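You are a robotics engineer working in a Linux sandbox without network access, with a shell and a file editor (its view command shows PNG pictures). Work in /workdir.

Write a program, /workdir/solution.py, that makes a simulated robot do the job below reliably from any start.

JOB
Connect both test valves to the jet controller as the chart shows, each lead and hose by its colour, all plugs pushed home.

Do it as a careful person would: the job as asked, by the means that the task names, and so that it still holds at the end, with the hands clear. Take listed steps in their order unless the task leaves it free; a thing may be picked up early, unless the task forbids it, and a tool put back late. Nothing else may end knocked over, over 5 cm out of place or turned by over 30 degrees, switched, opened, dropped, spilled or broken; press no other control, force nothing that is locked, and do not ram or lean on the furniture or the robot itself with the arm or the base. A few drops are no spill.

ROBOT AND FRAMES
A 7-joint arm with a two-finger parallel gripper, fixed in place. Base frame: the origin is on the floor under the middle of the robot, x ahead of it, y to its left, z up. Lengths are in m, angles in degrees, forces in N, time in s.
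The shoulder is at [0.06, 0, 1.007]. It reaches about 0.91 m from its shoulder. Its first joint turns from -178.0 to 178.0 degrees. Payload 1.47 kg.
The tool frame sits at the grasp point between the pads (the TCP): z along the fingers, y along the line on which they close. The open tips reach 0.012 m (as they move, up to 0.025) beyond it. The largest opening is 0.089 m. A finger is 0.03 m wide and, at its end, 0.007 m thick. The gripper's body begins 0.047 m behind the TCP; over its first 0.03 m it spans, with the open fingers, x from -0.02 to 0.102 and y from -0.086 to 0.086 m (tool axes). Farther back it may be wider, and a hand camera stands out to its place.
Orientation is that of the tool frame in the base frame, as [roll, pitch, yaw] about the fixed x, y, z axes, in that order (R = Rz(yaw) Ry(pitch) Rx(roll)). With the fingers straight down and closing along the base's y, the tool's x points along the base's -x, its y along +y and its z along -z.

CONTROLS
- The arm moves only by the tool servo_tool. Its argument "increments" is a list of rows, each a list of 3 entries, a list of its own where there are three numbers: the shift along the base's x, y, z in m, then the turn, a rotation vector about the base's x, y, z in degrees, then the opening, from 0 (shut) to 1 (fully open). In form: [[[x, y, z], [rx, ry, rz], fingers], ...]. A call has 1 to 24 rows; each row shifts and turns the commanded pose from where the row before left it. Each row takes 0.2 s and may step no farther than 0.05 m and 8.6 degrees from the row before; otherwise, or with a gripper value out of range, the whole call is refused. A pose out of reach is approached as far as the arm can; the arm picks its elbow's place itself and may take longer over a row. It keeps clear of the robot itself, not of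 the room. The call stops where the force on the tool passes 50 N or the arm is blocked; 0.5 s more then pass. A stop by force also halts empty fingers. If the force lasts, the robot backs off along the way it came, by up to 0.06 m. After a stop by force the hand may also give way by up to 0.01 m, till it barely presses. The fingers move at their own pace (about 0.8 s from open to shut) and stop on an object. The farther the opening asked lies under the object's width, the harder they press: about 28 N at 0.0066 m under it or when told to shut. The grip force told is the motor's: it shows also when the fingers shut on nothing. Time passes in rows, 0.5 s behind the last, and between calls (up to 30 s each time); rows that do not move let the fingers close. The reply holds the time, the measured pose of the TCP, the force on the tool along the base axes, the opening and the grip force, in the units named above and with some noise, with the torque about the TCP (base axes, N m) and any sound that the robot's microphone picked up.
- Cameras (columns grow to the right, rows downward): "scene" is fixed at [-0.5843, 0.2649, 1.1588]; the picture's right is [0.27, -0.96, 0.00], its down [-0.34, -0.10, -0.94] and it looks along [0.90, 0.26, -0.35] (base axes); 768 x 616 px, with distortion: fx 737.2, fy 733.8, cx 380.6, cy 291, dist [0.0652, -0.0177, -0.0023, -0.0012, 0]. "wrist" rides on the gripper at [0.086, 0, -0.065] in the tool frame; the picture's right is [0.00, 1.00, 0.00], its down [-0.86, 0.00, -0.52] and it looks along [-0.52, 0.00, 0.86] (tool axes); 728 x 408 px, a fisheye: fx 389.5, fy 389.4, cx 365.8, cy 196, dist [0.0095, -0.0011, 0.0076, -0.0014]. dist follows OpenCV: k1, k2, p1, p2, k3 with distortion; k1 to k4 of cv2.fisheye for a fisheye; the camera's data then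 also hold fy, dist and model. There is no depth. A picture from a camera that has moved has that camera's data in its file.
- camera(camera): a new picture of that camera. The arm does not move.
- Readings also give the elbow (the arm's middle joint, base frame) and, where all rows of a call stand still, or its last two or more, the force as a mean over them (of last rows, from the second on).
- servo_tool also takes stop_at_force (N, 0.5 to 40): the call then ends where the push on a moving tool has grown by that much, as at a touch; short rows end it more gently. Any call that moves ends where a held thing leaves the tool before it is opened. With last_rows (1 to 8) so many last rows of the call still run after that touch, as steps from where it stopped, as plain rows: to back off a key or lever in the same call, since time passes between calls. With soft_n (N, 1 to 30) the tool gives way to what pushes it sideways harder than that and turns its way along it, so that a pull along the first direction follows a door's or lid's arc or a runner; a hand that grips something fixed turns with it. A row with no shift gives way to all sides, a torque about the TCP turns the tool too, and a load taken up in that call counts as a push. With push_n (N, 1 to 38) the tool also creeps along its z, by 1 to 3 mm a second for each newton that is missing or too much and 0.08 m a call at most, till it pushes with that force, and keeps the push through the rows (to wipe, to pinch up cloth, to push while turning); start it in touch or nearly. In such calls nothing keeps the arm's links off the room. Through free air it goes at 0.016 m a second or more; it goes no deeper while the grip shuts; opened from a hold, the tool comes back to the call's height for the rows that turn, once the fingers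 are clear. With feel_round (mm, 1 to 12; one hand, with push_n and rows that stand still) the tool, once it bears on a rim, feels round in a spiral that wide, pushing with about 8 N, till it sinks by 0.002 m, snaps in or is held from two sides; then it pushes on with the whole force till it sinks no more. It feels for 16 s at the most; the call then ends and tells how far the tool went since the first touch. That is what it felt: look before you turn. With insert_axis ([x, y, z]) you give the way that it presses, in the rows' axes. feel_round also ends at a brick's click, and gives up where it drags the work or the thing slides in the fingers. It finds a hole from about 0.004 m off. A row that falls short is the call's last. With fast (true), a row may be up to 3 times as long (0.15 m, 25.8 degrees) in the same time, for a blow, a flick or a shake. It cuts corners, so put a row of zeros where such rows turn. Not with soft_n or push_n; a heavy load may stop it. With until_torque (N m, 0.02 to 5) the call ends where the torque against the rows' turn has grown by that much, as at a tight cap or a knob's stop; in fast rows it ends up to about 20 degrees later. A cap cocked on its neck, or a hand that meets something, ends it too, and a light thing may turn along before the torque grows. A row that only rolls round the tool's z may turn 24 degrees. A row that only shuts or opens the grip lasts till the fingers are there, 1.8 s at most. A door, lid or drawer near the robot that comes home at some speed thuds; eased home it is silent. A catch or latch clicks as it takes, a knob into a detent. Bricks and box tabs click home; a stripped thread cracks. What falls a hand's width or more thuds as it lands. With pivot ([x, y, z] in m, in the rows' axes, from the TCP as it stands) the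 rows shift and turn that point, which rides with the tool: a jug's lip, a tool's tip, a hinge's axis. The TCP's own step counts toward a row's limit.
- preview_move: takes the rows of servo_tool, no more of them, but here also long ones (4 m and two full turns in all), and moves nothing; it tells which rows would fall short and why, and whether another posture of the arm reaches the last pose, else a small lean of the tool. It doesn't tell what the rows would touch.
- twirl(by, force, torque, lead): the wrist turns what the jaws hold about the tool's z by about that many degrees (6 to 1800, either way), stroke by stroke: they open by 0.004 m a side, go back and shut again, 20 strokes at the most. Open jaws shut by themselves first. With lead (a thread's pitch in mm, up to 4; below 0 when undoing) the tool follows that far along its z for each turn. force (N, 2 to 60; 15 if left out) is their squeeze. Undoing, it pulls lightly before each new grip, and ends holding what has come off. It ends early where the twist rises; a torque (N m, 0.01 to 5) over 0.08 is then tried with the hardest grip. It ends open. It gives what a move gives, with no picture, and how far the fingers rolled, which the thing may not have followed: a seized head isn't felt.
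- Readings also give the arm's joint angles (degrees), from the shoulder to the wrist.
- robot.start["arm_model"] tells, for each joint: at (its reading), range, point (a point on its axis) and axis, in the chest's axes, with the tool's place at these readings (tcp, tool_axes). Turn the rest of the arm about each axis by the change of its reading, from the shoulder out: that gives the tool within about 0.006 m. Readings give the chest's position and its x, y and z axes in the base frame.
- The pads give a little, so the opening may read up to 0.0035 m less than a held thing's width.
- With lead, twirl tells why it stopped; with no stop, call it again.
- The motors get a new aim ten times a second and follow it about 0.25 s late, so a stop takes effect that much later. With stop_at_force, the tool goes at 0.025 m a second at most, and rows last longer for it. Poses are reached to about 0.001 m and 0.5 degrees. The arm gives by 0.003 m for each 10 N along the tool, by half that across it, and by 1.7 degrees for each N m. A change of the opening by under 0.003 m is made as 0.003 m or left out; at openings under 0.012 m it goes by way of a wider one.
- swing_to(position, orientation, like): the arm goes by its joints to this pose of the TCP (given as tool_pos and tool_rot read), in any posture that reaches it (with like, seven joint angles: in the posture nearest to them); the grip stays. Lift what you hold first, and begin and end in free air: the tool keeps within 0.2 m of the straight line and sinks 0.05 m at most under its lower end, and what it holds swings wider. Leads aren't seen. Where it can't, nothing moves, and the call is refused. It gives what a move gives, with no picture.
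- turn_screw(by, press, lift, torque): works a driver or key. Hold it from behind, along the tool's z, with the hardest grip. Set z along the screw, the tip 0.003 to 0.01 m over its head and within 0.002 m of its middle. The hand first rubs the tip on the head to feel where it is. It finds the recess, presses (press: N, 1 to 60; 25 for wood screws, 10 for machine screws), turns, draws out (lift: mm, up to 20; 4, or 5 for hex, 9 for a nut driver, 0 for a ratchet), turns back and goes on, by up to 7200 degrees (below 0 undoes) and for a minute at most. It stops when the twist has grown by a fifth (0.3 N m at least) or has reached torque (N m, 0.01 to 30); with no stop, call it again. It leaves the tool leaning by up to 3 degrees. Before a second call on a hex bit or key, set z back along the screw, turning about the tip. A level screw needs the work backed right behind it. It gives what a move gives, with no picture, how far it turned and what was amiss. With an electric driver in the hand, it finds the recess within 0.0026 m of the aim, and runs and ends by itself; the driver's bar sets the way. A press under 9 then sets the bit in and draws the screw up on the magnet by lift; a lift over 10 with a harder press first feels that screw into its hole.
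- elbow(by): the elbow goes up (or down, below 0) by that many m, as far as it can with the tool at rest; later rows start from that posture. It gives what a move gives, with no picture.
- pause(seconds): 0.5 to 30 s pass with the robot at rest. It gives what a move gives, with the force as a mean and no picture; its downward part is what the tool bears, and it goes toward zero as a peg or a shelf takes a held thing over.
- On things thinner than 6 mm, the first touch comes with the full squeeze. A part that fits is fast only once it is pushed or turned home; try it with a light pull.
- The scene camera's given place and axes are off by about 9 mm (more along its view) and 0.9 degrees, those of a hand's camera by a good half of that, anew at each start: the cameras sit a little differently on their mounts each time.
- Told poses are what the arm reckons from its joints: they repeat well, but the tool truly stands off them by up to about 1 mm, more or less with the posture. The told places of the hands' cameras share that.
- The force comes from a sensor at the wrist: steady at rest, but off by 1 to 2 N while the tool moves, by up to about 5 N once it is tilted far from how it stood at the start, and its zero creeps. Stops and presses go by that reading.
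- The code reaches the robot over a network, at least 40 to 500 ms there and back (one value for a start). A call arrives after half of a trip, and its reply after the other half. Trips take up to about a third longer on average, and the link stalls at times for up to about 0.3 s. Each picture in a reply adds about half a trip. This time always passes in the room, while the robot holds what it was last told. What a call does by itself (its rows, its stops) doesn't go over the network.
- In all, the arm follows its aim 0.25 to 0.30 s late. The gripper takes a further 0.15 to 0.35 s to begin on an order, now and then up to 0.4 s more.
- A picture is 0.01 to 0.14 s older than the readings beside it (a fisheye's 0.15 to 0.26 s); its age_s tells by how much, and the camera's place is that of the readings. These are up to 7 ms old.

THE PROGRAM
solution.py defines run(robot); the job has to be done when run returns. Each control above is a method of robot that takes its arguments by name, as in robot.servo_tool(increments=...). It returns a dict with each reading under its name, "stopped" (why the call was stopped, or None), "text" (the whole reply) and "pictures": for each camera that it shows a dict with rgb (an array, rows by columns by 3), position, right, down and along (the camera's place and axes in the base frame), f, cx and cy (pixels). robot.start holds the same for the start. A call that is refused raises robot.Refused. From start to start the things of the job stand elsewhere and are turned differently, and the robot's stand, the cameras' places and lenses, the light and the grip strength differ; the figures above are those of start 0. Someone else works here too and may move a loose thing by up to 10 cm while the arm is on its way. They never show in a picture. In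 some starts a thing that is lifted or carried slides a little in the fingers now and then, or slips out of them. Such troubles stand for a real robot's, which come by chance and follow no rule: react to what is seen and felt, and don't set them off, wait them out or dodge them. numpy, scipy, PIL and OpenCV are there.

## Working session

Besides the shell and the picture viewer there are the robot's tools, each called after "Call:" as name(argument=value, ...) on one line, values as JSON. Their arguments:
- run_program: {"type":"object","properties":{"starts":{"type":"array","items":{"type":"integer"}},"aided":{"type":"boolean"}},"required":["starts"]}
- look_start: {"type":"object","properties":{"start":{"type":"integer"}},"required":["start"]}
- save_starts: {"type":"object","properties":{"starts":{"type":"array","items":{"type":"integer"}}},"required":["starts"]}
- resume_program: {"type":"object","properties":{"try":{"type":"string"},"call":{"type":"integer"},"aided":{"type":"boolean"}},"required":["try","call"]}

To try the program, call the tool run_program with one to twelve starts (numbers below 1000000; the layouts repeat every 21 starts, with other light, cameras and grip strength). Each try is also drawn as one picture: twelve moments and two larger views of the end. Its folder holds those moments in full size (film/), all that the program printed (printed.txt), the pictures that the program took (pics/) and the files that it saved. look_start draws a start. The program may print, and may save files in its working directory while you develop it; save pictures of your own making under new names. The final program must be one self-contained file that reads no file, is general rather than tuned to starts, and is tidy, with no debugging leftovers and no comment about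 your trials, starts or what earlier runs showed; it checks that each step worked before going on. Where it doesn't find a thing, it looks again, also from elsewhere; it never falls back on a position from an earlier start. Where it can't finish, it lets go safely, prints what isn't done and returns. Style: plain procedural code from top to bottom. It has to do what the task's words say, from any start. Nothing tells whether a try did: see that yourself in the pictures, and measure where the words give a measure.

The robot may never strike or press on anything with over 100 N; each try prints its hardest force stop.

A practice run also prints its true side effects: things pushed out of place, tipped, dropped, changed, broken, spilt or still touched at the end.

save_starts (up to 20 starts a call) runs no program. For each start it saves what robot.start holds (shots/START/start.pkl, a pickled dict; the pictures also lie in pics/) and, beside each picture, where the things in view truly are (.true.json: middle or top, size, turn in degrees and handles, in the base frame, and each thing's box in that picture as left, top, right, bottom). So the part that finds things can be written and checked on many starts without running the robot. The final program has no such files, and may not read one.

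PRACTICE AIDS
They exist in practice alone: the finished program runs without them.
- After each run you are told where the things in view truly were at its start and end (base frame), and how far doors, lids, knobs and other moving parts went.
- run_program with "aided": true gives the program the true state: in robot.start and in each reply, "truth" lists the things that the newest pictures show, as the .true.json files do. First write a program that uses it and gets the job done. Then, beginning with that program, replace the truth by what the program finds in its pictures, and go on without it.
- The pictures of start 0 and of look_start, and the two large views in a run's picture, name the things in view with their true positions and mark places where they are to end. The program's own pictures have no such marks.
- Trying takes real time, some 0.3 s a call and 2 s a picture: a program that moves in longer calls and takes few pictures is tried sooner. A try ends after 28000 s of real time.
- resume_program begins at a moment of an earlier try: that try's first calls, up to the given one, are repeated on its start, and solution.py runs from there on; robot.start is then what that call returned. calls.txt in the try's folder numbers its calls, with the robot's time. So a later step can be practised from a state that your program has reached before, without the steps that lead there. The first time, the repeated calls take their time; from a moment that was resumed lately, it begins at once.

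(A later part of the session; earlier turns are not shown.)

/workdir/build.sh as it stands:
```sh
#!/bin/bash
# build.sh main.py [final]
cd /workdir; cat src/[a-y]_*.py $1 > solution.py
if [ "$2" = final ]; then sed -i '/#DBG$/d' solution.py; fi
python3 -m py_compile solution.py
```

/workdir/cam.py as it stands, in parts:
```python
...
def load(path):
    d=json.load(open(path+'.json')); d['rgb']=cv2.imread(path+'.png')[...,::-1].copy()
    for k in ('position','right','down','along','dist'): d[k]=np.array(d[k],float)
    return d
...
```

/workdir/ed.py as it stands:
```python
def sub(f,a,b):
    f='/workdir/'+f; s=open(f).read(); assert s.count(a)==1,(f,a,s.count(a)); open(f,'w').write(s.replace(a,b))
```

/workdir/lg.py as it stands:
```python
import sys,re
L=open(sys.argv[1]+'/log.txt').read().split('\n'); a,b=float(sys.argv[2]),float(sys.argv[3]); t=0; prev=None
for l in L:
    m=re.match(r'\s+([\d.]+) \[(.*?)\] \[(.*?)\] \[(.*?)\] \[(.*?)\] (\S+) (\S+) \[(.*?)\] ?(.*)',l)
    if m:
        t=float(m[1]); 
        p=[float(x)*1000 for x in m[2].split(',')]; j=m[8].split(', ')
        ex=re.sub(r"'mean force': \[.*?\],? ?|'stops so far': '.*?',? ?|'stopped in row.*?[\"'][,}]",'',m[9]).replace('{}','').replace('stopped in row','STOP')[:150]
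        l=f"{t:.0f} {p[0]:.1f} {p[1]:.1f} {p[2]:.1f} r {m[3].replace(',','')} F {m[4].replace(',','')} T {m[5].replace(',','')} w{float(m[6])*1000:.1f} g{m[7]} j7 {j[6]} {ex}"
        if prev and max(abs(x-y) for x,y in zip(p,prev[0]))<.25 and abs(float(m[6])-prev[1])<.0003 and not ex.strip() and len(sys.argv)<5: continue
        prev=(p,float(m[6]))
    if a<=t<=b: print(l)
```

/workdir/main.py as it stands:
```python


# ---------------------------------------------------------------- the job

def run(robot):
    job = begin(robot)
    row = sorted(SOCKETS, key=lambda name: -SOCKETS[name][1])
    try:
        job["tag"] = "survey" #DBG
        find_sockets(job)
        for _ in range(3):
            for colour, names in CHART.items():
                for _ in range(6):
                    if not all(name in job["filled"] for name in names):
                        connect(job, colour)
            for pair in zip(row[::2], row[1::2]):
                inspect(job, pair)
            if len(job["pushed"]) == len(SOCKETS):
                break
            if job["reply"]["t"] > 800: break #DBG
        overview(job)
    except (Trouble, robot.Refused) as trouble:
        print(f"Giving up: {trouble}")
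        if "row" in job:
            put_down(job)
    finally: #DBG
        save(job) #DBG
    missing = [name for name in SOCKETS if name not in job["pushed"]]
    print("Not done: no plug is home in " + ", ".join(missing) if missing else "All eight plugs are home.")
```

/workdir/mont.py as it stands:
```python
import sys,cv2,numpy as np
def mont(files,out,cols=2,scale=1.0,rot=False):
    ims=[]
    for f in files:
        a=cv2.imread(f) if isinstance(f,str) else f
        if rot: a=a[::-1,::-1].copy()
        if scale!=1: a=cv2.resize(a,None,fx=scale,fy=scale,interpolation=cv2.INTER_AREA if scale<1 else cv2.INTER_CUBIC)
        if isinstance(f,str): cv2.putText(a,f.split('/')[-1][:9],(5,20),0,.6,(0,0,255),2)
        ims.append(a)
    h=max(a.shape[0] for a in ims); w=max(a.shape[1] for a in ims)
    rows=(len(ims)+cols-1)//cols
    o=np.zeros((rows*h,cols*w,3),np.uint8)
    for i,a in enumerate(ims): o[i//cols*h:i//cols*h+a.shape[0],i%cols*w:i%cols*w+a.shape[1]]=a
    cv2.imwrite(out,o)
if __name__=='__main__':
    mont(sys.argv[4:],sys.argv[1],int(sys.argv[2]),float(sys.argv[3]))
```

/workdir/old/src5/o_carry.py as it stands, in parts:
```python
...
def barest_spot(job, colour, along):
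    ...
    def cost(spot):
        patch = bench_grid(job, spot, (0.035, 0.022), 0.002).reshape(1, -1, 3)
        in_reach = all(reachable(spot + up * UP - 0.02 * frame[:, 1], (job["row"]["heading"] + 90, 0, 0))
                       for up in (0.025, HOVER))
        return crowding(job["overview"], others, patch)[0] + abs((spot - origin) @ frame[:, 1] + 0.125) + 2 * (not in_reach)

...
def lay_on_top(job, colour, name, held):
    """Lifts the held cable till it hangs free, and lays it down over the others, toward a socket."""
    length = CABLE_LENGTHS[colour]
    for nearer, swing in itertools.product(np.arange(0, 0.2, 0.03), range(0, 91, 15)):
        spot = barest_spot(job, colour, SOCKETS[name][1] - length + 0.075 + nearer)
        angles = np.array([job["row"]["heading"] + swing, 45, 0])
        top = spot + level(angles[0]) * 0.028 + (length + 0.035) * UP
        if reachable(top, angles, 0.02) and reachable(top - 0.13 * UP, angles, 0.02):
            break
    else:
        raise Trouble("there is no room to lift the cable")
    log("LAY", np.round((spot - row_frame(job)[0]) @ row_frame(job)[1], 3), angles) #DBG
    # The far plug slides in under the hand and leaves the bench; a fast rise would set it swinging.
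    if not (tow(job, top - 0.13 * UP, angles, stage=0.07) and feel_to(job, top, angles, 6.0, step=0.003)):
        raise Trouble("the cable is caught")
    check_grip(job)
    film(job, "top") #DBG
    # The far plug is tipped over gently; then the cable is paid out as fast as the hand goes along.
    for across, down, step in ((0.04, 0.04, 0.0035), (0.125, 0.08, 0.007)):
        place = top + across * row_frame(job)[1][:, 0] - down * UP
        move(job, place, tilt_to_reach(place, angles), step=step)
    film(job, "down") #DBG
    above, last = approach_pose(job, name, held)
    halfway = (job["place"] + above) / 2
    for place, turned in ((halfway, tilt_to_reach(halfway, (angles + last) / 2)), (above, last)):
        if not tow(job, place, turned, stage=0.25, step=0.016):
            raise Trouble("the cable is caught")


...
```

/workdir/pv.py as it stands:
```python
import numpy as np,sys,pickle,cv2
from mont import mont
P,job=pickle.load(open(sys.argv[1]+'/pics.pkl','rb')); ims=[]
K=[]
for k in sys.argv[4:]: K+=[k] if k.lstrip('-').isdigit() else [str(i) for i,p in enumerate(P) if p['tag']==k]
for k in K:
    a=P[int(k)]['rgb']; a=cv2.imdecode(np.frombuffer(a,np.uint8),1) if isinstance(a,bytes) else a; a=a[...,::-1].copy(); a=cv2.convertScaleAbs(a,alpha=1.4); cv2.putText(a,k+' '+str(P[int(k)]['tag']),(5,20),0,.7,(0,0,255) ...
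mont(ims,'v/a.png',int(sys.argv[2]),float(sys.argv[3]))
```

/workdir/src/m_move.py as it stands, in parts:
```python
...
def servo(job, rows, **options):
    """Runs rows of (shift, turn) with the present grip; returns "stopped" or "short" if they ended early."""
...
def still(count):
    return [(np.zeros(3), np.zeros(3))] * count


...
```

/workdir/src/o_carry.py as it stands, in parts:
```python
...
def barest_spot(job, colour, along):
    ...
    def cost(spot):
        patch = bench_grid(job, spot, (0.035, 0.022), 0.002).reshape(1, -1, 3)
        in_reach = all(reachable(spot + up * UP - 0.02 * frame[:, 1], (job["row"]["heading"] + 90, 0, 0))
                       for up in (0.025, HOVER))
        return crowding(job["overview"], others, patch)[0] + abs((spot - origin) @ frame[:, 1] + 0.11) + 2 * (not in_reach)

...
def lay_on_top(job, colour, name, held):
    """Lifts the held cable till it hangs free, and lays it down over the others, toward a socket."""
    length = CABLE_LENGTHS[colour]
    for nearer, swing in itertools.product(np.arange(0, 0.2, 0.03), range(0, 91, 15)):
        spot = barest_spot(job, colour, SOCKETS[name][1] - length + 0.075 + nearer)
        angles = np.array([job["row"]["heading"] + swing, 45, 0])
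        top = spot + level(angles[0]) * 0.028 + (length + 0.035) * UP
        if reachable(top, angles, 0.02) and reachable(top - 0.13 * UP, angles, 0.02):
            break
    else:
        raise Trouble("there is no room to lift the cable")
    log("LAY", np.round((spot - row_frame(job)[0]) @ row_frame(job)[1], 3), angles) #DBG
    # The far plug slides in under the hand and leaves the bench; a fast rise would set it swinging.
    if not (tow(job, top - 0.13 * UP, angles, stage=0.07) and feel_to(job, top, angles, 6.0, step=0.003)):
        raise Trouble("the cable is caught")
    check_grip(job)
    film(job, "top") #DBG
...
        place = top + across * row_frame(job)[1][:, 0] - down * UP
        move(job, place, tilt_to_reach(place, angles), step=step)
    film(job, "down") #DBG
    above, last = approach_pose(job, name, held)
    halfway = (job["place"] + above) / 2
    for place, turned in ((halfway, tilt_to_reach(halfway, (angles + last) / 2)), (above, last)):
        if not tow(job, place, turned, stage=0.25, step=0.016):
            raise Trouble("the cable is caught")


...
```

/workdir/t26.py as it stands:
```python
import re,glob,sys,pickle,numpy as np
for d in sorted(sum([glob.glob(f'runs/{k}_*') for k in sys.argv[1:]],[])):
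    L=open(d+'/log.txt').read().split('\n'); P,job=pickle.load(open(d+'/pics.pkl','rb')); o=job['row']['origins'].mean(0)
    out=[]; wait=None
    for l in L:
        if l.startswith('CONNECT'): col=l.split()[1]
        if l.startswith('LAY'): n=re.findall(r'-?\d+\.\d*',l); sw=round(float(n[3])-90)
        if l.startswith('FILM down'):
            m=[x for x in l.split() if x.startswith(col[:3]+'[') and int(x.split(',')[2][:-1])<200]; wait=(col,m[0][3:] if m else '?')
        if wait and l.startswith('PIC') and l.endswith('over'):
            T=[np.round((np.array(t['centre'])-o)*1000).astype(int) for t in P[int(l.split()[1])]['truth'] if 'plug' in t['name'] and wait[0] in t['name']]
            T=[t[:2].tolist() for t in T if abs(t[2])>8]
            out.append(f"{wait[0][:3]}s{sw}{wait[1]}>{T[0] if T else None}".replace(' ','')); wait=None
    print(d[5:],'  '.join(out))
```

```bash
cd /workdir && cat > /tmp/e.py <<'E'
import sys; sys.path.insert(0,'/workdir')
from ed import sub
sub('src/o_carry.py','''    # The far plug is tipped over gently; then the cable is paid out as fast as the hand goes along.
    for across, down, step in ((0.04, 0.04, 0.0035), (0.125, 0.08, 0.007)):''','''    # Trailing the far plug's pin lightly over the bench stills it and tips it over the right way.
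    servo(job, still(20))
    for across, down, step in ((0.045, 0.02, 0.0012), (0.125, 0.042, 0.003), (0.185, 0.085, 0.007)):''')
sub('src/o_carry.py','frame[:, 1] + 0.125)','frame[:, 1] + 0.11)')
E
python3 /tmp/e.py && ./build.sh main.py && python3 -c "import solution"
```

```text
(no output)
```

Call:
run_program(starts=[57,36,78,99,46,53,50,54], aided=true)

```text
start 57: the program ran to its end; ended at 707 s after 350 calls; force stops 0; side effects: none; picture: runs/027_start57/film.png
truly, at the start (base frame, m): blue air hose middle [0.1, 0.328, 0.743]; blue hose plug middle [-0.148, 0.323, 0.747], turned 91.0 degrees; blue hose plug middle [0.348, 0.331, 0.747], turned 91.0 degrees; black trigger lead middle [0.174, 0.411, 0.743]; black plug middle [-0.053, 0.416, 0.747], turned 81.0 degrees; black plug middle [0.402, 0.414, 0.747], turned 86.0 degrees; green air hose middle [0.095, 0.46, 0.748]; green hose plug middle [-0.115, 0.455, 0.747], turned -93.0 degrees; green hose plug middle [0.299, 0.511, 0.747], turned 112.0 degrees; yellow trigger lead middle [0.161, 0.485, 0.743]; yellow plug middle [-0.032, 0.471, 0.747], turned 94.0 degrees; yellow plug middle [0.355, 0.497, 0.747], turned 95.0 degrees
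truly, at the end (base frame, m): blue air hose middle [0.065, 0.4, 0.76]; blue hose plug middle [0.176, 0.523, 0.785], turned 0.0 degrees; blue hose plug middle [-0.033, 0.523, 0.785], turned 4.0 degrees; black trigger lead middle [0.231, 0.411, 0.761]; black plug middle [0.333, 0.523, 0.785], turned 29.0 degrees; black plug middle [0.124, 0.523, 0.785], turned -179.0 degrees; green air hose middle [0.3, 0.415, 0.764]; green hose plug middle [0.377, 0.523, 0.785], turned 180.0 degrees; green hose plug middle [0.222, 0.523, 0.785], turned 180.0 degrees; yellow trigger lead middle [0.003, 0.426, 0.763]; yellow plug middle [0.078, 0.523, 0.785], turned 177.0 degrees; yellow plug middle [-0.077, 0.523, 0.785], turned -180.0 degrees
All eight plugs are home.

start 36: the program ran to its end; ended at 614 s after 339 calls; force stops 0; side effects: none; picture: runs/027_start36/film.png
truly, at the start (base frame, m): blue air hose middle [0.1, 0.328, 0.743]; blue hose plug middle [-0.148, 0.323, 0.747], turned 91.0 degrees; blue hose plug middle [0.348, 0.331, 0.747], turned 91.0 degrees; black trigger lead middle [0.174, 0.412, 0.743]; black plug middle [-0.053, 0.416, 0.747], turned 81.0 degrees; black plug middle [0.402, 0.414, 0.747], turned 86.0 degrees; green air hose middle [0.095, 0.46, 0.748]; green hose plug middle [-0.115, 0.455, 0.747], turned -93.0 degrees; green hose plug middle [0.299, 0.511, 0.747], turned 112.0 degrees; yellow trigger lead middle [0.161, 0.485, 0.743]; yellow plug middle [-0.032, 0.471, 0.747], turned 94.0 degrees; yellow plug middle [0.355, 0.497, 0.747], turned 95.0 degrees
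truly, at the end (base frame, m): blue air hose middle [0.071, 0.4, 0.76]; blue hose plug middle [0.176, 0.523, 0.785], turned 0.0 degrees; blue hose plug middle [-0.033, 0.523, 0.785], turned 146.0 degrees; black trigger lead middle [0.231, 0.41, 0.761]; black plug middle [0.333, 0.523, 0.785], turned 9.0 degrees; black plug middle [0.124, 0.521, 0.785], turned -177.0 degrees; green air hose middle [0.299, 0.415, 0.765]; green hose plug middle [0.377, 0.523, 0.785], turned 180.0 degrees; green hose plug middle [0.222, 0.523, 0.785], turned 180.0 degrees; yellow trigger lead middle [0.0, 0.425, 0.763]; yellow plug middle [0.078, 0.522, 0.785], turned 179.0 degrees; yellow plug middle [-0.077, 0.523, 0.785], turned 180.0 degrees
All eight plugs are home.

start 78: the program ran to its end; ended at 640 s after 353 calls; force stops 0; side effects: none; picture: runs/027_start78/film.png
truly, at the start (base frame, m): blue air hose middle [0.1, 0.328, 0.743]; blue hose plug middle [-0.148, 0.323, 0.747], turned 91.0 degrees; blue hose plug middle [0.348, 0.331, 0.747], turned 91.0 degrees; black trigger lead middle [0.174, 0.411, 0.743]; black plug middle [-0.053, 0.416, 0.747], turned 81.0 degrees; black plug middle [0.402, 0.414, 0.747], turned 86.0 degrees; green air hose middle [0.095, 0.46, 0.748]; green hose plug middle [-0.115, 0.455, 0.747], turned -93.0 degrees; green hose plug middle [0.299, 0.511, 0.747], turned 112.0 degrees; yellow trigger lead middle [0.161, 0.485, 0.743]; yellow plug middle [-0.032, 0.471, 0.747], turned 94.0 degrees; yellow plug middle [0.355, 0.497, 0.747], turned 95.0 degrees
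truly, at the end (base frame, m): blue air hose middle [0.067, 0.4, 0.761]; blue hose plug middle [0.176, 0.523, 0.785], turned 3.0 degrees; blue hose plug middle [-0.033, 0.523, 0.785], turned 7.0 degrees; black trigger lead middle [0.231, 0.411, 0.761]; black plug middle [0.333, 0.523, 0.785], turned 28.0 degrees; black plug middle [0.124, 0.523, 0.785], turned -179.0 degrees; green air hose middle [0.3, 0.415, 0.764]; green hose plug middle [0.377, 0.523, 0.785], turned 180.0 degrees; green hose plug middle [0.222, 0.523, 0.785], turned -180.0 degrees; yellow trigger lead middle [0.002, 0.427, 0.762]; yellow plug middle [0.078, 0.523, 0.785], turned 174.0 degrees; yellow plug middle [-0.077, 0.523, 0.785], turned 177.0 degrees
All eight plugs are home.

start 99: the program ran to its end; ended at 586 s after 350 calls; force stops 0; side effects: none; picture: runs/027_start99/film.png
truly, at the start (base frame, m): blue air hose middle [0.1, 0.328, 0.743]; blue hose plug middle [-0.148, 0.323, 0.747], turned 91.0 degrees; blue hose plug middle [0.348, 0.331, 0.747], turned 91.0 degrees; black trigger lead middle [0.174, 0.411, 0.743]; black plug middle [-0.053, 0.416, 0.747], turned 81.0 degrees; black plug middle [0.402, 0.414, 0.747], turned 86.0 degrees; green air hose middle [0.095, 0.46, 0.748]; green hose plug middle [-0.115, 0.455, 0.747], turned -93.0 degrees; green hose plug middle [0.299, 0.511, 0.747], turned 112.0 degrees; yellow trigger lead middle [0.161, 0.485, 0.743]; yellow plug middle [-0.032, 0.471, 0.747], turned 94.0 degrees; yellow plug middle [0.355, 0.497, 0.747], turned 95.0 degrees
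truly, at the end (base frame, m): blue air hose middle [0.077, 0.401, 0.761]; blue hose plug middle [0.176, 0.523, 0.785], turned 0.0 degrees; blue hose plug middle [-0.033, 0.523, 0.785], turned 177.0 degrees; black trigger lead middle [0.231, 0.411, 0.761]; black plug middle [0.333, 0.523, 0.785], turned 39.0 degrees; black plug middle [0.124, 0.523, 0.785], turned 180.0 degrees; green air hose middle [0.299, 0.415, 0.764]; green hose plug middle [0.377, 0.523, 0.785], turned 180.0 degrees; green hose plug middle [0.222, 0.523, 0.785], turned -180.0 degrees; yellow trigger lead middle [-0.002, 0.426, 0.762]; yellow plug middle [0.078, 0.523, 0.785], turned 177.0 degrees; yellow plug middle [-0.077, 0.523, 0.785], turned -179.0 degrees
All eight plugs are home.

start 46: the program ran to its end; ended at 684 s after 339 calls; force stops 0; side effects: none; picture: runs/027_start46/film.png
truly, at the start (base frame, m): blue air hose middle [0.302, 0.364, 0.743]; blue hose plug middle [0.055, 0.337, 0.747], turned 96.0 degrees; blue hose plug middle [0.549, 0.387, 0.747], turned 96.0 degrees; black trigger lead middle [0.177, 0.422, 0.743]; black plug middle [-0.051, 0.446, 0.747], turned 83.0 degrees; black plug middle [0.406, 0.394, 0.747], turned 84.0 degrees; green air hose middle [0.232, 0.447, 0.743]; green hose plug middle [0.02, 0.448, 0.747], turned -94.0 degrees; green hose plug middle [0.444, 0.443, 0.747], turned 90.0 degrees; yellow trigger lead middle [0.333, 0.477, 0.743]; yellow plug middle [0.14, 0.47, 0.747], turned 87.0 degrees; yellow plug middle [0.527, 0.49, 0.747], turned 95.0 degrees
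truly, at the end (base frame, m): blue air hose middle [0.174, 0.4, 0.76]; blue hose plug middle [0.276, 0.523, 0.785], turned 2.0 degrees; blue hose plug middle [0.067, 0.523, 0.785], turned 8.0 degrees; black trigger lead middle [0.315, 0.426, 0.764]; black plug middle [0.224, 0.523, 0.785], turned 180.0 degrees; black plug middle [0.433, 0.523, 0.785], turned -4.0 degrees; green air hose middle [0.38, 0.42, 0.762]; green hose plug middle [0.477, 0.523, 0.785], turned 168.0 degrees; green hose plug middle [0.322, 0.523, 0.785], turned -179.0 degrees; yellow trigger lead middle [0.099, 0.426, 0.762]; yellow plug middle [0.178, 0.523, 0.785], turned 132.0 degrees; yellow plug middle [0.023, 0.523, 0.785], turned -179.0 degrees
black to TRIG 2: the hand did not get where it was sent
All eight plugs are home.

start 53: the program ran to its end; ended at 688 s after 388 calls; force stops 0; side effects: none; picture: runs/027_start53/film.png
truly, at the start (base frame, m): blue air hose middle [0.155, 0.401, 0.743]; blue hose plug middle [-0.087, 0.454, 0.747], turned 78.0 degrees; blue hose plug middle [0.397, 0.345, 0.747], turned 77.0 degrees; black trigger lead middle [0.28, 0.408, 0.743]; black plug middle [0.051, 0.411, 0.747], turned -89.0 degrees; black plug middle [0.51, 0.405, 0.747], turned 89.0 degrees; green air hose middle [0.269, 0.442, 0.743]; green hose plug middle [0.057, 0.443, 0.747], turned 89.0 degrees; green hose plug middle [0.481, 0.438, 0.747], turned -92.0 degrees; yellow trigger lead middle [0.198, 0.49, 0.743]; yellow plug middle [0.004, 0.488, 0.747], turned 90.0 degrees; yellow plug middle [0.392, 0.488, 0.747], turned 91.0 degrees
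truly, at the end (base frame, m): blue air hose middle [0.174, 0.401, 0.762]; blue hose plug middle [0.276, 0.523, 0.785], turned 12.0 degrees; blue hose plug middle [0.067, 0.523, 0.785], turned 147.0 degrees; black trigger lead middle [0.332, 0.411, 0.762]; black plug middle [0.433, 0.523, 0.785], turned 172.0 degrees; black plug middle [0.224, 0.523, 0.785], turned 180.0 degrees; green air hose middle [0.397, 0.416, 0.761]; green hose plug middle [0.477, 0.523, 0.785], turned 6.0 degrees; green hose plug middle [0.322, 0.523, 0.785], turned -179.0 degrees; yellow trigger lead middle [0.098, 0.425, 0.763]; yellow plug middle [0.178, 0.523, 0.785], turned 179.0 degrees; yellow plug middle [0.023, 0.522, 0.785], turned -179.0 degrees
All eight plugs are home.

start 50: the program ran to its end; ended at 676 s after 325 calls; force stops 0; side effects: none; picture: runs/027_start50/film.png
truly, at the start (base frame, m): blue air hose middle [0.136, 0.349, 0.743]; blue hose plug middle [-0.111, 0.364, 0.747], turned 87.0 degrees; blue hose plug middle [0.384, 0.331, 0.747], turned 86.0 degrees; black trigger lead middle [0.283, 0.385, 0.743]; black plug middle [0.053, 0.389, 0.747], turned 89.0 degrees; black plug middle [0.513, 0.379, 0.747], turned 89.0 degrees; green air hose middle [0.309, 0.404, 0.744]; green hose plug middle [0.149, 0.289, 0.746], turned 134.0 degrees; green hose plug middle [0.513, 0.423, 0.747], turned -94.0 degrees; yellow trigger lead middle [0.127, 0.458, 0.743]; yellow plug middle [-0.064, 0.424, 0.747], turned 100.0 degrees; yellow plug middle [0.319, 0.489, 0.747], turned 101.0 degrees
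truly, at the end (base frame, m): blue air hose middle [0.126, 0.4, 0.762]; blue hose plug middle [0.226, 0.523, 0.785], turned -140.0 degrees; blue hose plug middle [0.017, 0.523, 0.785], turned 174.0 degrees; black trigger lead middle [0.282, 0.411, 0.763]; black plug middle [0.383, 0.523, 0.785], turned -70.0 degrees; black plug middle [0.174, 0.523, 0.785], turned -179.0 degrees; green air hose middle [0.345, 0.416, 0.761]; green hose plug middle [0.427, 0.523, 0.785], turned 1.0 degrees; green hose plug middle [0.272, 0.523, 0.785], turned 6.0 degrees; yellow trigger lead middle [0.049, 0.426, 0.763]; yellow plug middle [0.128, 0.523, 0.785], turned 173.0 degrees; yellow plug middle [-0.027, 0.523, 0.785], turned -180.0 degrees
All eight plugs are home.

start 54: the program ran to its end; ended at 779 s after 449 calls; force stops 0; side effects: none; picture: runs/027_start54/film.png
truly, at the start (base frame, m): blue air hose middle [0.062, 0.353, 0.743]; blue hose plug middle [-0.185, 0.368, 0.747], turned 86.0 degrees; blue hose plug middle [0.31, 0.337, 0.747], turned 87.0 degrees; black trigger lead middle [0.128, 0.387, 0.743]; black plug middle [-0.101, 0.373, 0.747], turned 94.0 degrees; black plug middle [0.358, 0.397, 0.747], turned 94.0 degrees; green air hose middle [0.042, 0.431, 0.743]; green hose plug middle [-0.169, 0.406, 0.747], turned 96.0 degrees; green hose plug middle [0.253, 0.452, 0.747], turned -84.0 degrees; yellow trigger lead middle [0.131, 0.479, 0.743]; yellow plug middle [-0.062, 0.493, 0.747], turned 85.0 degrees; yellow plug middle [0.325, 0.461, 0.747], turned 86.0 degrees
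truly, at the end (base frame, m): blue air hose middle [0.039, 0.449, 0.772]; blue hose plug middle [-0.033, 0.523, 0.785], turned 180.0 degrees; blue hose plug middle [0.176, 0.523, 0.785], turned -173.0 degrees; black trigger lead middle [0.177, 0.439, 0.775]; black plug middle [0.333, 0.523, 0.785], turned 34.0 degrees; black plug middle [0.124, 0.523, 0.785], turned -177.0 degrees; green air hose middle [0.293, 0.417, 0.761]; green hose plug middle [0.377, 0.523, 0.785], turned 7.0 degrees; green hose plug middle [0.222, 0.523, 0.785], turned -178.0 degrees; yellow trigger lead middle [-0.009, 0.45, 0.779]; yellow plug middle [0.078, 0.523, 0.785], turned 180.0 degrees; yellow plug middle [-0.077, 0.523, 0.785], turned 179.0 degrees
All eight plugs are home.
```

```bash
cd /workdir; python3 t26.py 027
```

```text
027_start36 gres15[-43,-110,11]>[-37,-102]  blas30[-142,-92,14]>[-134,-76]  yels75[-269,-1,13]>[-277,15]  blus75[-350,-32,15]>[-380,-13]
027_start46 gres30[-69,-139,11]>[-62,-125]  blas15[-67,-140,7]>[-64,-147]  yels60[-319,-92,13]>[-358,-70]  blus60[-394,-115,14]>[-389,-102]
027_start50 gres30[-49,-126,14]>[-116,-124]  blas30[-37,-136,13]>[-22,-125]  yels75[-328,-71,13]>[-323,-55]  blus75[-365,-79,14]>[-361,-67]
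027_start53 gres0[-74,-83,14]>[-113,-79]  blas15[62,-124,25]>[62,-124]  yels60[-347,-100,13]>[-343,-91]  blus60[-362,-113,14]>[-360,-101]
027_start54 gres30[-65,-112,14]>[-112,-106]  blas30[-173,-106,12]>[-142,-102]  yels75[-212,-73,13]>[-205,-63]  blus75[-301,-39,10]>[-352,-114]
027_start57 gres15[-95,-109,13]>[-100,-108]  blas30[-101,-107,12]>[-93,-92]  yels75[-269,7,11]>[-276,23]  blus75[-323,-19,13]>[-393,-7]
027_start78 gres15[-92,-89,26]>[-65,-92]  blas30[-181,-101,26]>[-178,-90]  yels75[-268,11,12]>[-276,22]  blus75[-352,-29,14]>[-383,-15]
027_start99 gres15[-50,-79,13]>[-82,-67]  blas30[-188,-97,25]>[-183,-90]  yels75[-300,-51,13]>[-326,-41]  blus75[-319,-40,13]>[-323,-39]
```

```bash
cd /workdir && python3 sm.py runs/027_start36 runs/027_start46 runs/027_start53 runs/027_start54 | sed 's/H snap [0-9.]* \[[^]]*\]/Hs/g' | cut -c1-260; grep "^gap" runs/027_start36/log.txt
```

```text
runs/027_start36 
 30 gre>VALVEBAIR F(0.81,-277,-81,176)(0.68,160,-21,23) g[176 0 0 ]d6.5 lay[-123, -100] top ih-2.1 t0.8 f8.0 Hs 
 117 gre>AIR2 F(0.85,-45,-97,146) g[144 0 0 ]d6.3 ih-1.5 t3.6 p7.6 Hs 
 158 bla>VALVEBTRIG F(0.81,-215,-119,172)(0.69,271,-121,3) g[170 0 0 ]d6.2 lay[-202, -110] top[-186,-98,39] ih0.6 t7.5 p9.5 Hs 
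 242 bla>TRIG2 F(0.78,-143,-74,159) g[157 0 0 ]d2.8 ih2.0 t0.3 f10.9 
 279 yel>TRIG1 F(0.76,-194,-53,172)(0.7,219,-38,1) g[175 0 12 ]d3.3 lay[-357, -50] top[-364,-43,41] ih-0.9 t7.0 p11.4 
 353 yel>VALVEATRIG F F(0.53,-280,26,111) NOPLAN PINCH yellow (([-0.256, -0.042, 0.004]), ([119., 6., 0.])) 
 398 yel>VALVEATRIG F(0.74,-303,-78,130) g[132 0 -3 ]d5.6 ih-0.5 t6.0 p8.7 Hs 
 438 blu>AIR1 F(0.87,211,-205,-1)(0.85,-309,-212,179) g[182 0 -12 ]d3.3 lay[-364, -40] top[-372,-70,36] ih-1.1 t-0.0 f7.2 p7.3 p7.5 Hs 
 533 blu>VALVEAAIR SWING [-50.6, 26.2, 140.0, 112.2, -17.2, 94.4, 175.5] [72.0, -18.7, 3. F(0.68,-394,-9,164) g[162 -1 0 ]d7.8 ih-0.4 t0.5 f4.4 p4.4 T4.7:5.9 p6.0 T4:7.9 Hs GAP:VALVEBTRIG:T2.1 GAP:TRIG2:T1.8 GAP:TRIG1:T1.6 
 end 614
runs/027_start46 
 35 gre>VALVEBAIR F(0.79,-241,-87,179)(0.78,207,-92,0) g[179 0 0 ]d6.3 lay[-123, -140] top[-131,-142,43] ih-0.7 t3.1 p7.1 T-6.0:7.9 Hs 
 129 gre>AIR2 F(0.82,-72,-121,160) g[162 0 0 ]d6.2 ih-1.3 t3.0 p4.7 p8.6 Hs 
 182 bla>VALVEBTRIG F(0.84,22,-115,135)(0.67,193,-36,189) g[136 0 0 ]d6.1 lay[-202, -110] top[-246,-134,78] ih1.7 t5.1 p9.1 Hs 
 284 bla>TRIG2 F(0.75,-75,-150,191) g[192 0 0 ]d2.9 ih0.8 t5.3 p8.8 TROUBLE the hand did not get where it was sent GAP:TRIG2:T6.8 Hs 
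 350 yel>TRIG1 F(0.68,-121,-62,171)(0.65,287,-44,17) g[175 0 3 ]d5.6 lay[-387, -110] top[-407,-80,40] ih-0.6 t1.4 f5.8 p6.0 T-7.0:9.8 Hs 
 458 yel>VALVEATRIG F(0.69,-367,-66,158) g[161 0 0 ]d6.2 ih-0.1 t6.6 p9.9 Hs 
 504 blu>AIR1 F(0.79,-207,-198,184)(0.76,311,-147,4) g[186 0 -9 ]d3.8 lay[-394, -110] top[-389,-105,30] ih-1.7 t0.9 f8.5 T-5.2:8.9 Hs 
 619 blu>VALVEAAIR F(0.75,-398,-99,162) g[164 0 0 ]d6.3 ih0.1 t5.1 p9.1 Hs GAP:VALVEBTRIG:TNone 
 end 683
runs/027_start53 
 32 gre>VALVEBAIR F(0.85,244,-97,-2)(0.8,-205,-90,174) g[177 0 0 ]d2.1 lay[-123, -90] top[-139,-94,38] ih-0.6 t4.6 p8.8 Hs 
 114 gre>AIR2 F(0.83,-124,-75,162) g[164 0 0 ]d5.7 ih-0.4 t3.2 p5.1 p8.6 Hs 
 158 bla>VALVEBTRIG F(0.85,-212,-125,168)(0.8,273,-131,-2) g[169 0 0 ]d1.9 lay[-202, -90] top[-186,-92,32] ih0.4 t8.2 Hs 
 241 bla>TRIG2 F(0.56,55,-99,112)(0.55,22,-96,159) g[365 -15 0 ]d9.2 SWING [-12.3, -28.6, 57.3, 106.2, 19.5, 93.8, 131.0] [51.6, -12.3, 9.9 PINCH black (([ 0.02 , -0.19 , 0.004]), ([82., 0., 0.])) 
 317 bla>TRIG2 F(0.86,-109,-84,145)(0.49,113,-191,217) g[141 0 0 ]d5.8 ih1.0 t5.9 p8.9 Hs 
 357 yel>TRIG1 F(0.77,148,-48,-2)(0.76,-263,-46,182) g[185 0 18 ]d1.3 lay[-387, -110] top[-373,-81,36] ih-0.6 t4.7 p8.5 Hs 
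 440 yel>VALVEATRIG F(0.72,-353,-85,152) g[152 -1 0 ]d-6.8 PINCH yellow (([-0.296, -0.116, 0.004]), ([162., 0., 0.])) 
 481 yel>VALVEATRIG F(0.74,-348,-126,168) g[169 -1 0 ]d9.0 ih2.2 t-0.0 f11.2 
 518 blu>AIR1 F(0.88,159,-191,352)(0.8,-347,-72,158) g[158 0 0 ]d5.8 lay[-394, -110] top[-422,-108,30] ih-0.3 t3.8 p5.4 p9.2 Hs 
 608 blu>VALVEAAIR SWING [-9.6, -25.7, 56.7, 105.7, 16.8, 93.4, 133.8] [51.6, -11.4, 10.0 F(0.78,-371,-98,165) g[165 3 0 ]d6.8 ih0.4 t-0.1 f6.9 p7.0 T3.2:8.2 Hs GAP:VALVEBTRIG:T2.1 GAP:VALVEATRIG:T1.8 
 end 688
runs/027_start54 
 30 gre>VALVEBAIR F(0.88,115,-82,6)(0.8,-330,-130,184) g[185 0 -3 ]d6.0 lay[-123, -110] top[-129,-113,41] ih-0.7 t3.5 p5.2 p9.0 Hs 
 119 gre>AIR2 SWING [11.7, -32.1, 47.3, 112.1, 18.8, 95.0, 137.3] [72.1, -18.7, 3.7, F(0.84,-124,-104,170) g[170 0 0 ]d6.8 ih0.1 t6.3 p9.2 Hs 
 161 bla>VALVEBTRIG F(0.83,-264,-162,181)(0.68,171,-150,204) g[183 0 0 ]d6.6 lay[-202, -110] top[-230,-87,42] ih-1.7 t0.4 f7.6 Hs 
 265 bla>TRIG2 F(0.86,-153,-98,158) g[157 0 0 ]d6.4 ih-0.2 t5.4 p9.4 Hs 
 304 yel>TRIG1 F(0.83,187,-76,-6)(0.77,-224,-40,172) g[174 0 18 ]d2.7 lay[-357, -50] top[-380,-44,38] ih0.1 t5.9 p8.8 Hs 
 385 yel>VALVEATRIG F(0.78,-215,-56,144) g[144 0 0 ]d6.5 ih0.0 t6.8 p9.8 Hs 
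 423 blu>AIR1 F(0.86,-78,-103,140) g[141 0 0 ]d6.4 lay[-364, -40] top[-497,-22,61] ih-0.3 t3.5 p7.4 p8.5 Hs 
 513 blu>VALVEAAIR F(0.59,-368,-105,151) g[154 -5 -9 ]d5.8 ih0.3 t1.5 f4.9 p5.1 T6.8:5.5 p5.4 T4:6.2 T-8:6.5 GAP:VALVEAAIR:F8.7 GAP:VALVEAAIR:F4.1 GAP:VALVEAAIR:F1.8 
 570 blu>VALVEAAIR F(0.81,-193,-34,65) g[423 0 -18 ]d2.8 ih-0.2 t3.7 p5.5 p9.2 GAP:VALVEAAIR:FNone GAP:VALVEAAIR:F4.4 GAP:VALVEAAIR:F1.1 
 647 blu>VALVEAAIR F(0.52,-190,-12,135) NOPLAN PINCH blue (([-0.178, -0.07 , 0.004]), ([397., 0., -3.])) 
 702 blu>VALVEAAIR F(0.75,-154,-161,311) g[313 0 0 ]d2.8 ih-1.2 t3.3 p4.9 p9.0 H 0.3 [ 0. -44. 10.] Hs GAP:VALVEBTRIG:T1.6 
 end 779
gap VALVE B AIR True 0.6
gap VALVE B TRIG True 2.1
gap AIR 2 True -0.4
gap AIR 1 True -0.5
gap TRIG 2 True 1.8
gap TRIG 1 True 1.6
gap VALVE A AIR True -0.5
gap VALVE A TRIG True -0.1
```

```bash
cd /workdir && python3 - <<'E'
import pickle
P,_=pickle.load(open('/workdir/runs/027_start54/pics.pkl','rb')); print([i for i,p in enumerate(P) if p['tag']=='over'], len(P))
E
python3 pv.py runs/027_start54 3 0.66 16 20 24 28 32 36 43 50 -1;  python3 lg.py runs/027_start54 598 622 | cut -c1-140
```

```text
[8, 12, 16, 20, 24, 28, 32, 36, 43, 50, 53, 55, 63] 64
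598 -12.3 460.4 890.5 r 162.2 0.2 -117.2 F 0.6 -0.4 -0.6 T 0.07 0.11 -0.01 w13.6 g28.0 j7 -166.7  
600 -3.8 428.5 890.2 r 166.3 0.6 -155.4 F 0.4 -0.5 -0.5 T 0.08 0.07 0.0 w13.9 g28.0 j7 -114.4  
602 5.9 398.1 890.5 r 171.2 1.8 166.2 F 0.5 -0.8 -0.5 T 0.13 0.07 0.01 w13.9 g28.0 j7 -65.1  
604 13.0 366.1 890.3 r 175.3 2.1 127.9 F 0.7 -0.6 -0.6 T 0.09 0.09 0.01 w13.9 g28.1 j7 -28.7  
606 23.5 334.3 890.1 r 179.9 2.9 90.2 F 0.3 -0.5 -0.5 T 0.08 0.04 0.0 w13.9 g28.1 j7 -0.9  
608 12.3 344.7 890.6 r -179.9 2.2 53.1 F 0.5 -0.6 -0.7 T 0.09 0.08 -0.01 w13.9 g28.0 j7 34.2  
609 3.0 354.1 890.3 r -180.0 1.0 16.7 F 0.4 -0.7 -0.5 T 0.1 0.05 0.0 w13.9 g27.5 j7 71.1  
611 -7.7 364.1 889.7 r -179.8 0.0 -19.7 F 0.5 -0.8 -0.6 T 0.12 0.07 0.0 w13.9 g27.9 j7 108.7  
613 -7.6 416.5 884.4 r 172.2 0.1 -55.1 F 0.5 -0.6 -0.7 T 0.1 0.09 -0.02 w13.9 g27.2 j7 145.8  
614 -7.5 468.1 878.7 r 165.0 0.2 -90.0 F 0.9 -1.1 -1.0 T 0.15 0.16 -0.04 w13.9 g27.9 j7 175.0  
616 -26.2 487.1 807.1 r 165.1 0.2 -89.9 F 0.4 -0.4 -0.6 T 0.07 0.09 -0.03 w13.9 g27.9 j7 175.2  
PIC 46 hand
in hand -0.2 [-22.   22.2  -0.2] ([-20.8, 0.9, 23.1], 90)
616 -27.5 493.3 806.3 r 165.1 0.2 -89.9 F 0.1 -0.6 -0.6 T 0.1 0.04 -0.03 w13.9 g27.4 j7 175.6  
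617 -26.9 494.7 806.3 r 165.1 0.1 -89.9 F 0.2 -0.8 -0.7 T 0.12 0.06 -0.03 w13.6 g27.8 j7 175.7  
619 -27.1 502.2 806.9 r 165.1 -0.3 -90.3 F 0.4 -1.9 -0.1 T 0.11 0.08 -0.03 w13.6 g28.0 j7 176.3 STOP 4: the force on the tool changed by as 
touch 3.7
621 -26.9 504.2 807.1 r 164.9 -0.6 -90.1 F 1.9 -12.6 2.9 T -0.08 0.06 0.0 w13.6 g28.2 j7 176.2  
pressed 5.5
```

View /workdir/v/a.png

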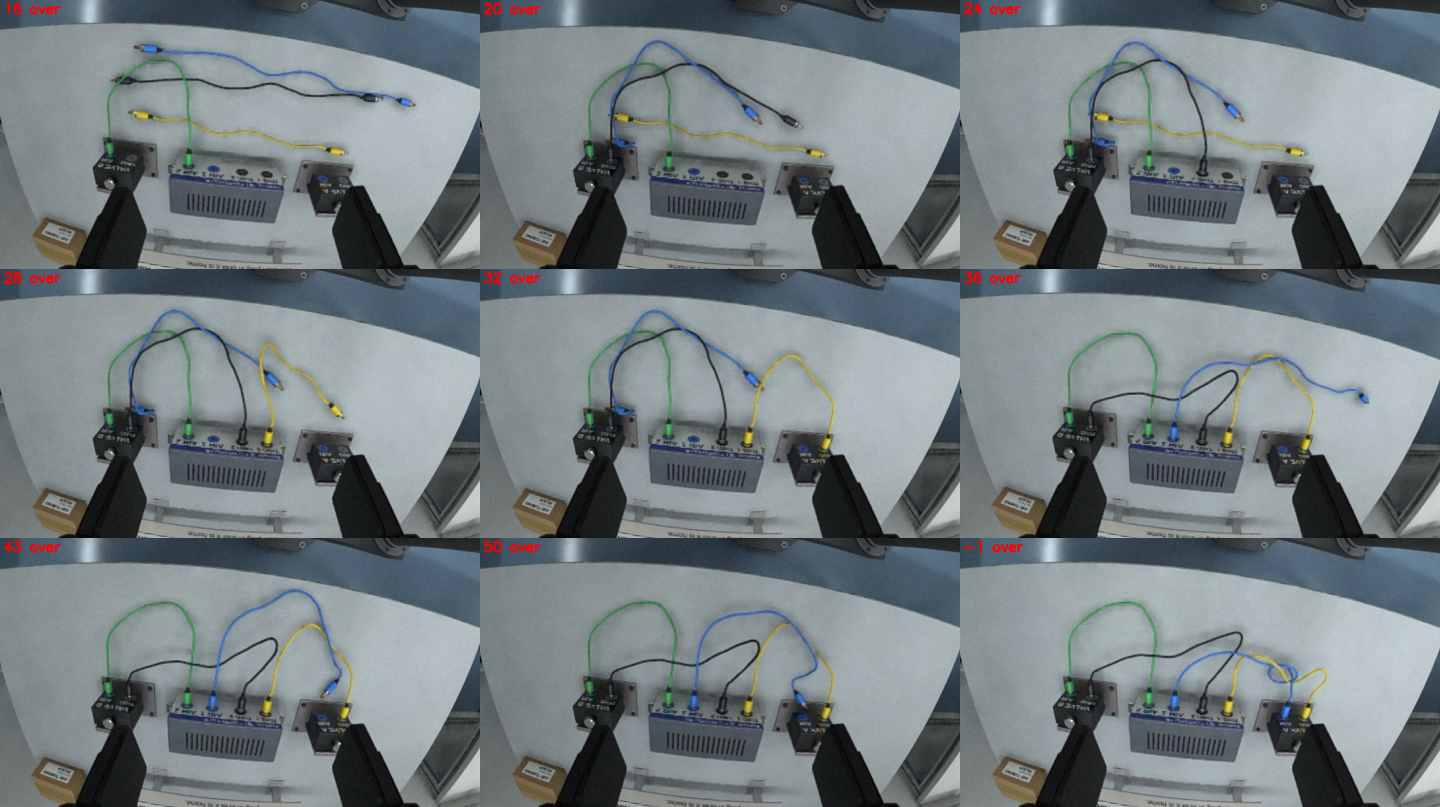

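```bash
cd /workdir && python3 lg.py runs/027_start46 312 326 | cut -c1-150; python3 pv.py runs/027_start53 3 0.66 16 20 21; grep FILM runs/027_start53/log.txt | sed -n 3,4p;  python3 lg.py runs/027_start53 186 222 | cut -c1-100
```

```text
314 224.0 494.6 806.1 r 179.8 0.0 -90.0 F -0.6 -0.5 -0.5 T 0.1 -0.07 0.0 w13.9 g27.7 j7 158.0  
315 224.5 504.0 805.5 r -179.9 -0.1 -90.1 F -0.4 -0.5 -0.8 T 0.12 -0.06 0.0 w13.9 g27.9 j7 158.5 STOP 4: the force on the tool changed by as much as w
touch 5.3
317 224.6 507.7 805.8 r 180.0 -0.6 -89.7 F -2.2 -13.4 3.7 T 0.01 -0.07 0.06 w13.9 g27.7 j7 158.4  
pressed 8.8
320 224.6 507.7 805.8 r 180.0 -0.6 -89.7 F -0.5 -0.8 0.0 T 0.12 -0.09 0.01 w22.4 g0.0 j7 158.4  
321 224.9 491.1 790.2 r -179.8 1.4 -90.2 F 0.4 4.8 3.4 T 0.15 -0.06 -0.01 w22.8 g0.2 j7 157.4  
322 223.5 483.8 786.7 r -179.9 0.5 -89.6 F -0.2 10.0 3.8 T 0.18 -0.07 -0.01 w23.1 g0.0 j7 157.0  
323 224.6 473.4 777.8 r 179.9 -1.1 -90.2 F -0.9 -0.1 0.2 T 0.14 -0.09 0.0 w22.4 g0.0 j7 157.5  
TROUBLE the hand did not get where it was sent
FILM top [-209, -63, 493] blu[-337,-80,7] blu[147,-190,7] bla[-215,-43,482] bla[-186,-92,32] yel[-251,-47,7] yel[135,-47,7]
FILM down [-24, -63, 410] blu[-337,-80,7] blu[147,-190,7] bla[-30,-42,399] bla[62,-124,25] yel[-251,-47,7] yel[135,-47,7]
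191 40.7 471.7 1174.7 r -179.8 44.7 -74.8 F -0.4 -0.6 0.1 T 0.05 -0.04 -0.06 w13.7 g28.1 j7 139.4  
195 40.5 472.0 1232.9 r -179.9 44.7 -74.8 F -0.9 -0.3 0.0 T 0.01 -0.1 -0.11 w13.7 g28.1 j7 144.1  
FILM top [-209, -63, 493] blu[-337,-80,7] blu[147,-190,7] bla[-215,-43,482] bla[-186,-92,32] yel[-25
206 66.7 471.6 1223.0 r 179.7 45.1 -75.2 F -0.5 -0.4 0.4 T -0.01 -0.06 -0.06 w13.7 g28.0 j7 139.8  
210 85.7 471.1 1216.1 r 179.6 45.1 -75.2 F -0.5 -0.5 0.2 T 0.04 -0.07 -0.07 w13.7 g28.5 j7 137.0  
215 155.4 471.5 1197.1 r 180.0 45.4 -74.9 F -0.2 -0.3 0.2 T -0.02 -0.04 -0.03 w13.7 g27.6 j7 126.9  
217 167.4 471.5 1194.0 r -179.9 45.4 -74.9 F -0.5 -0.4 0.4 T -0.01 -0.09 -0.07 w13.7 g28.4 j7 125.3 
220 225.7 472.4 1149.9 r -180.0 44.6 -74.9 F -0.3 -0.3 0.5 T -0.02 -0.05 -0.04 w13.7 g27.5 j7 115.5 
FILM down [-24, -63, 410] blu[-337,-80,7] blu[147,-190,7] bla[-30,-42,399] bla[62,-124,25] yel[-251,
```

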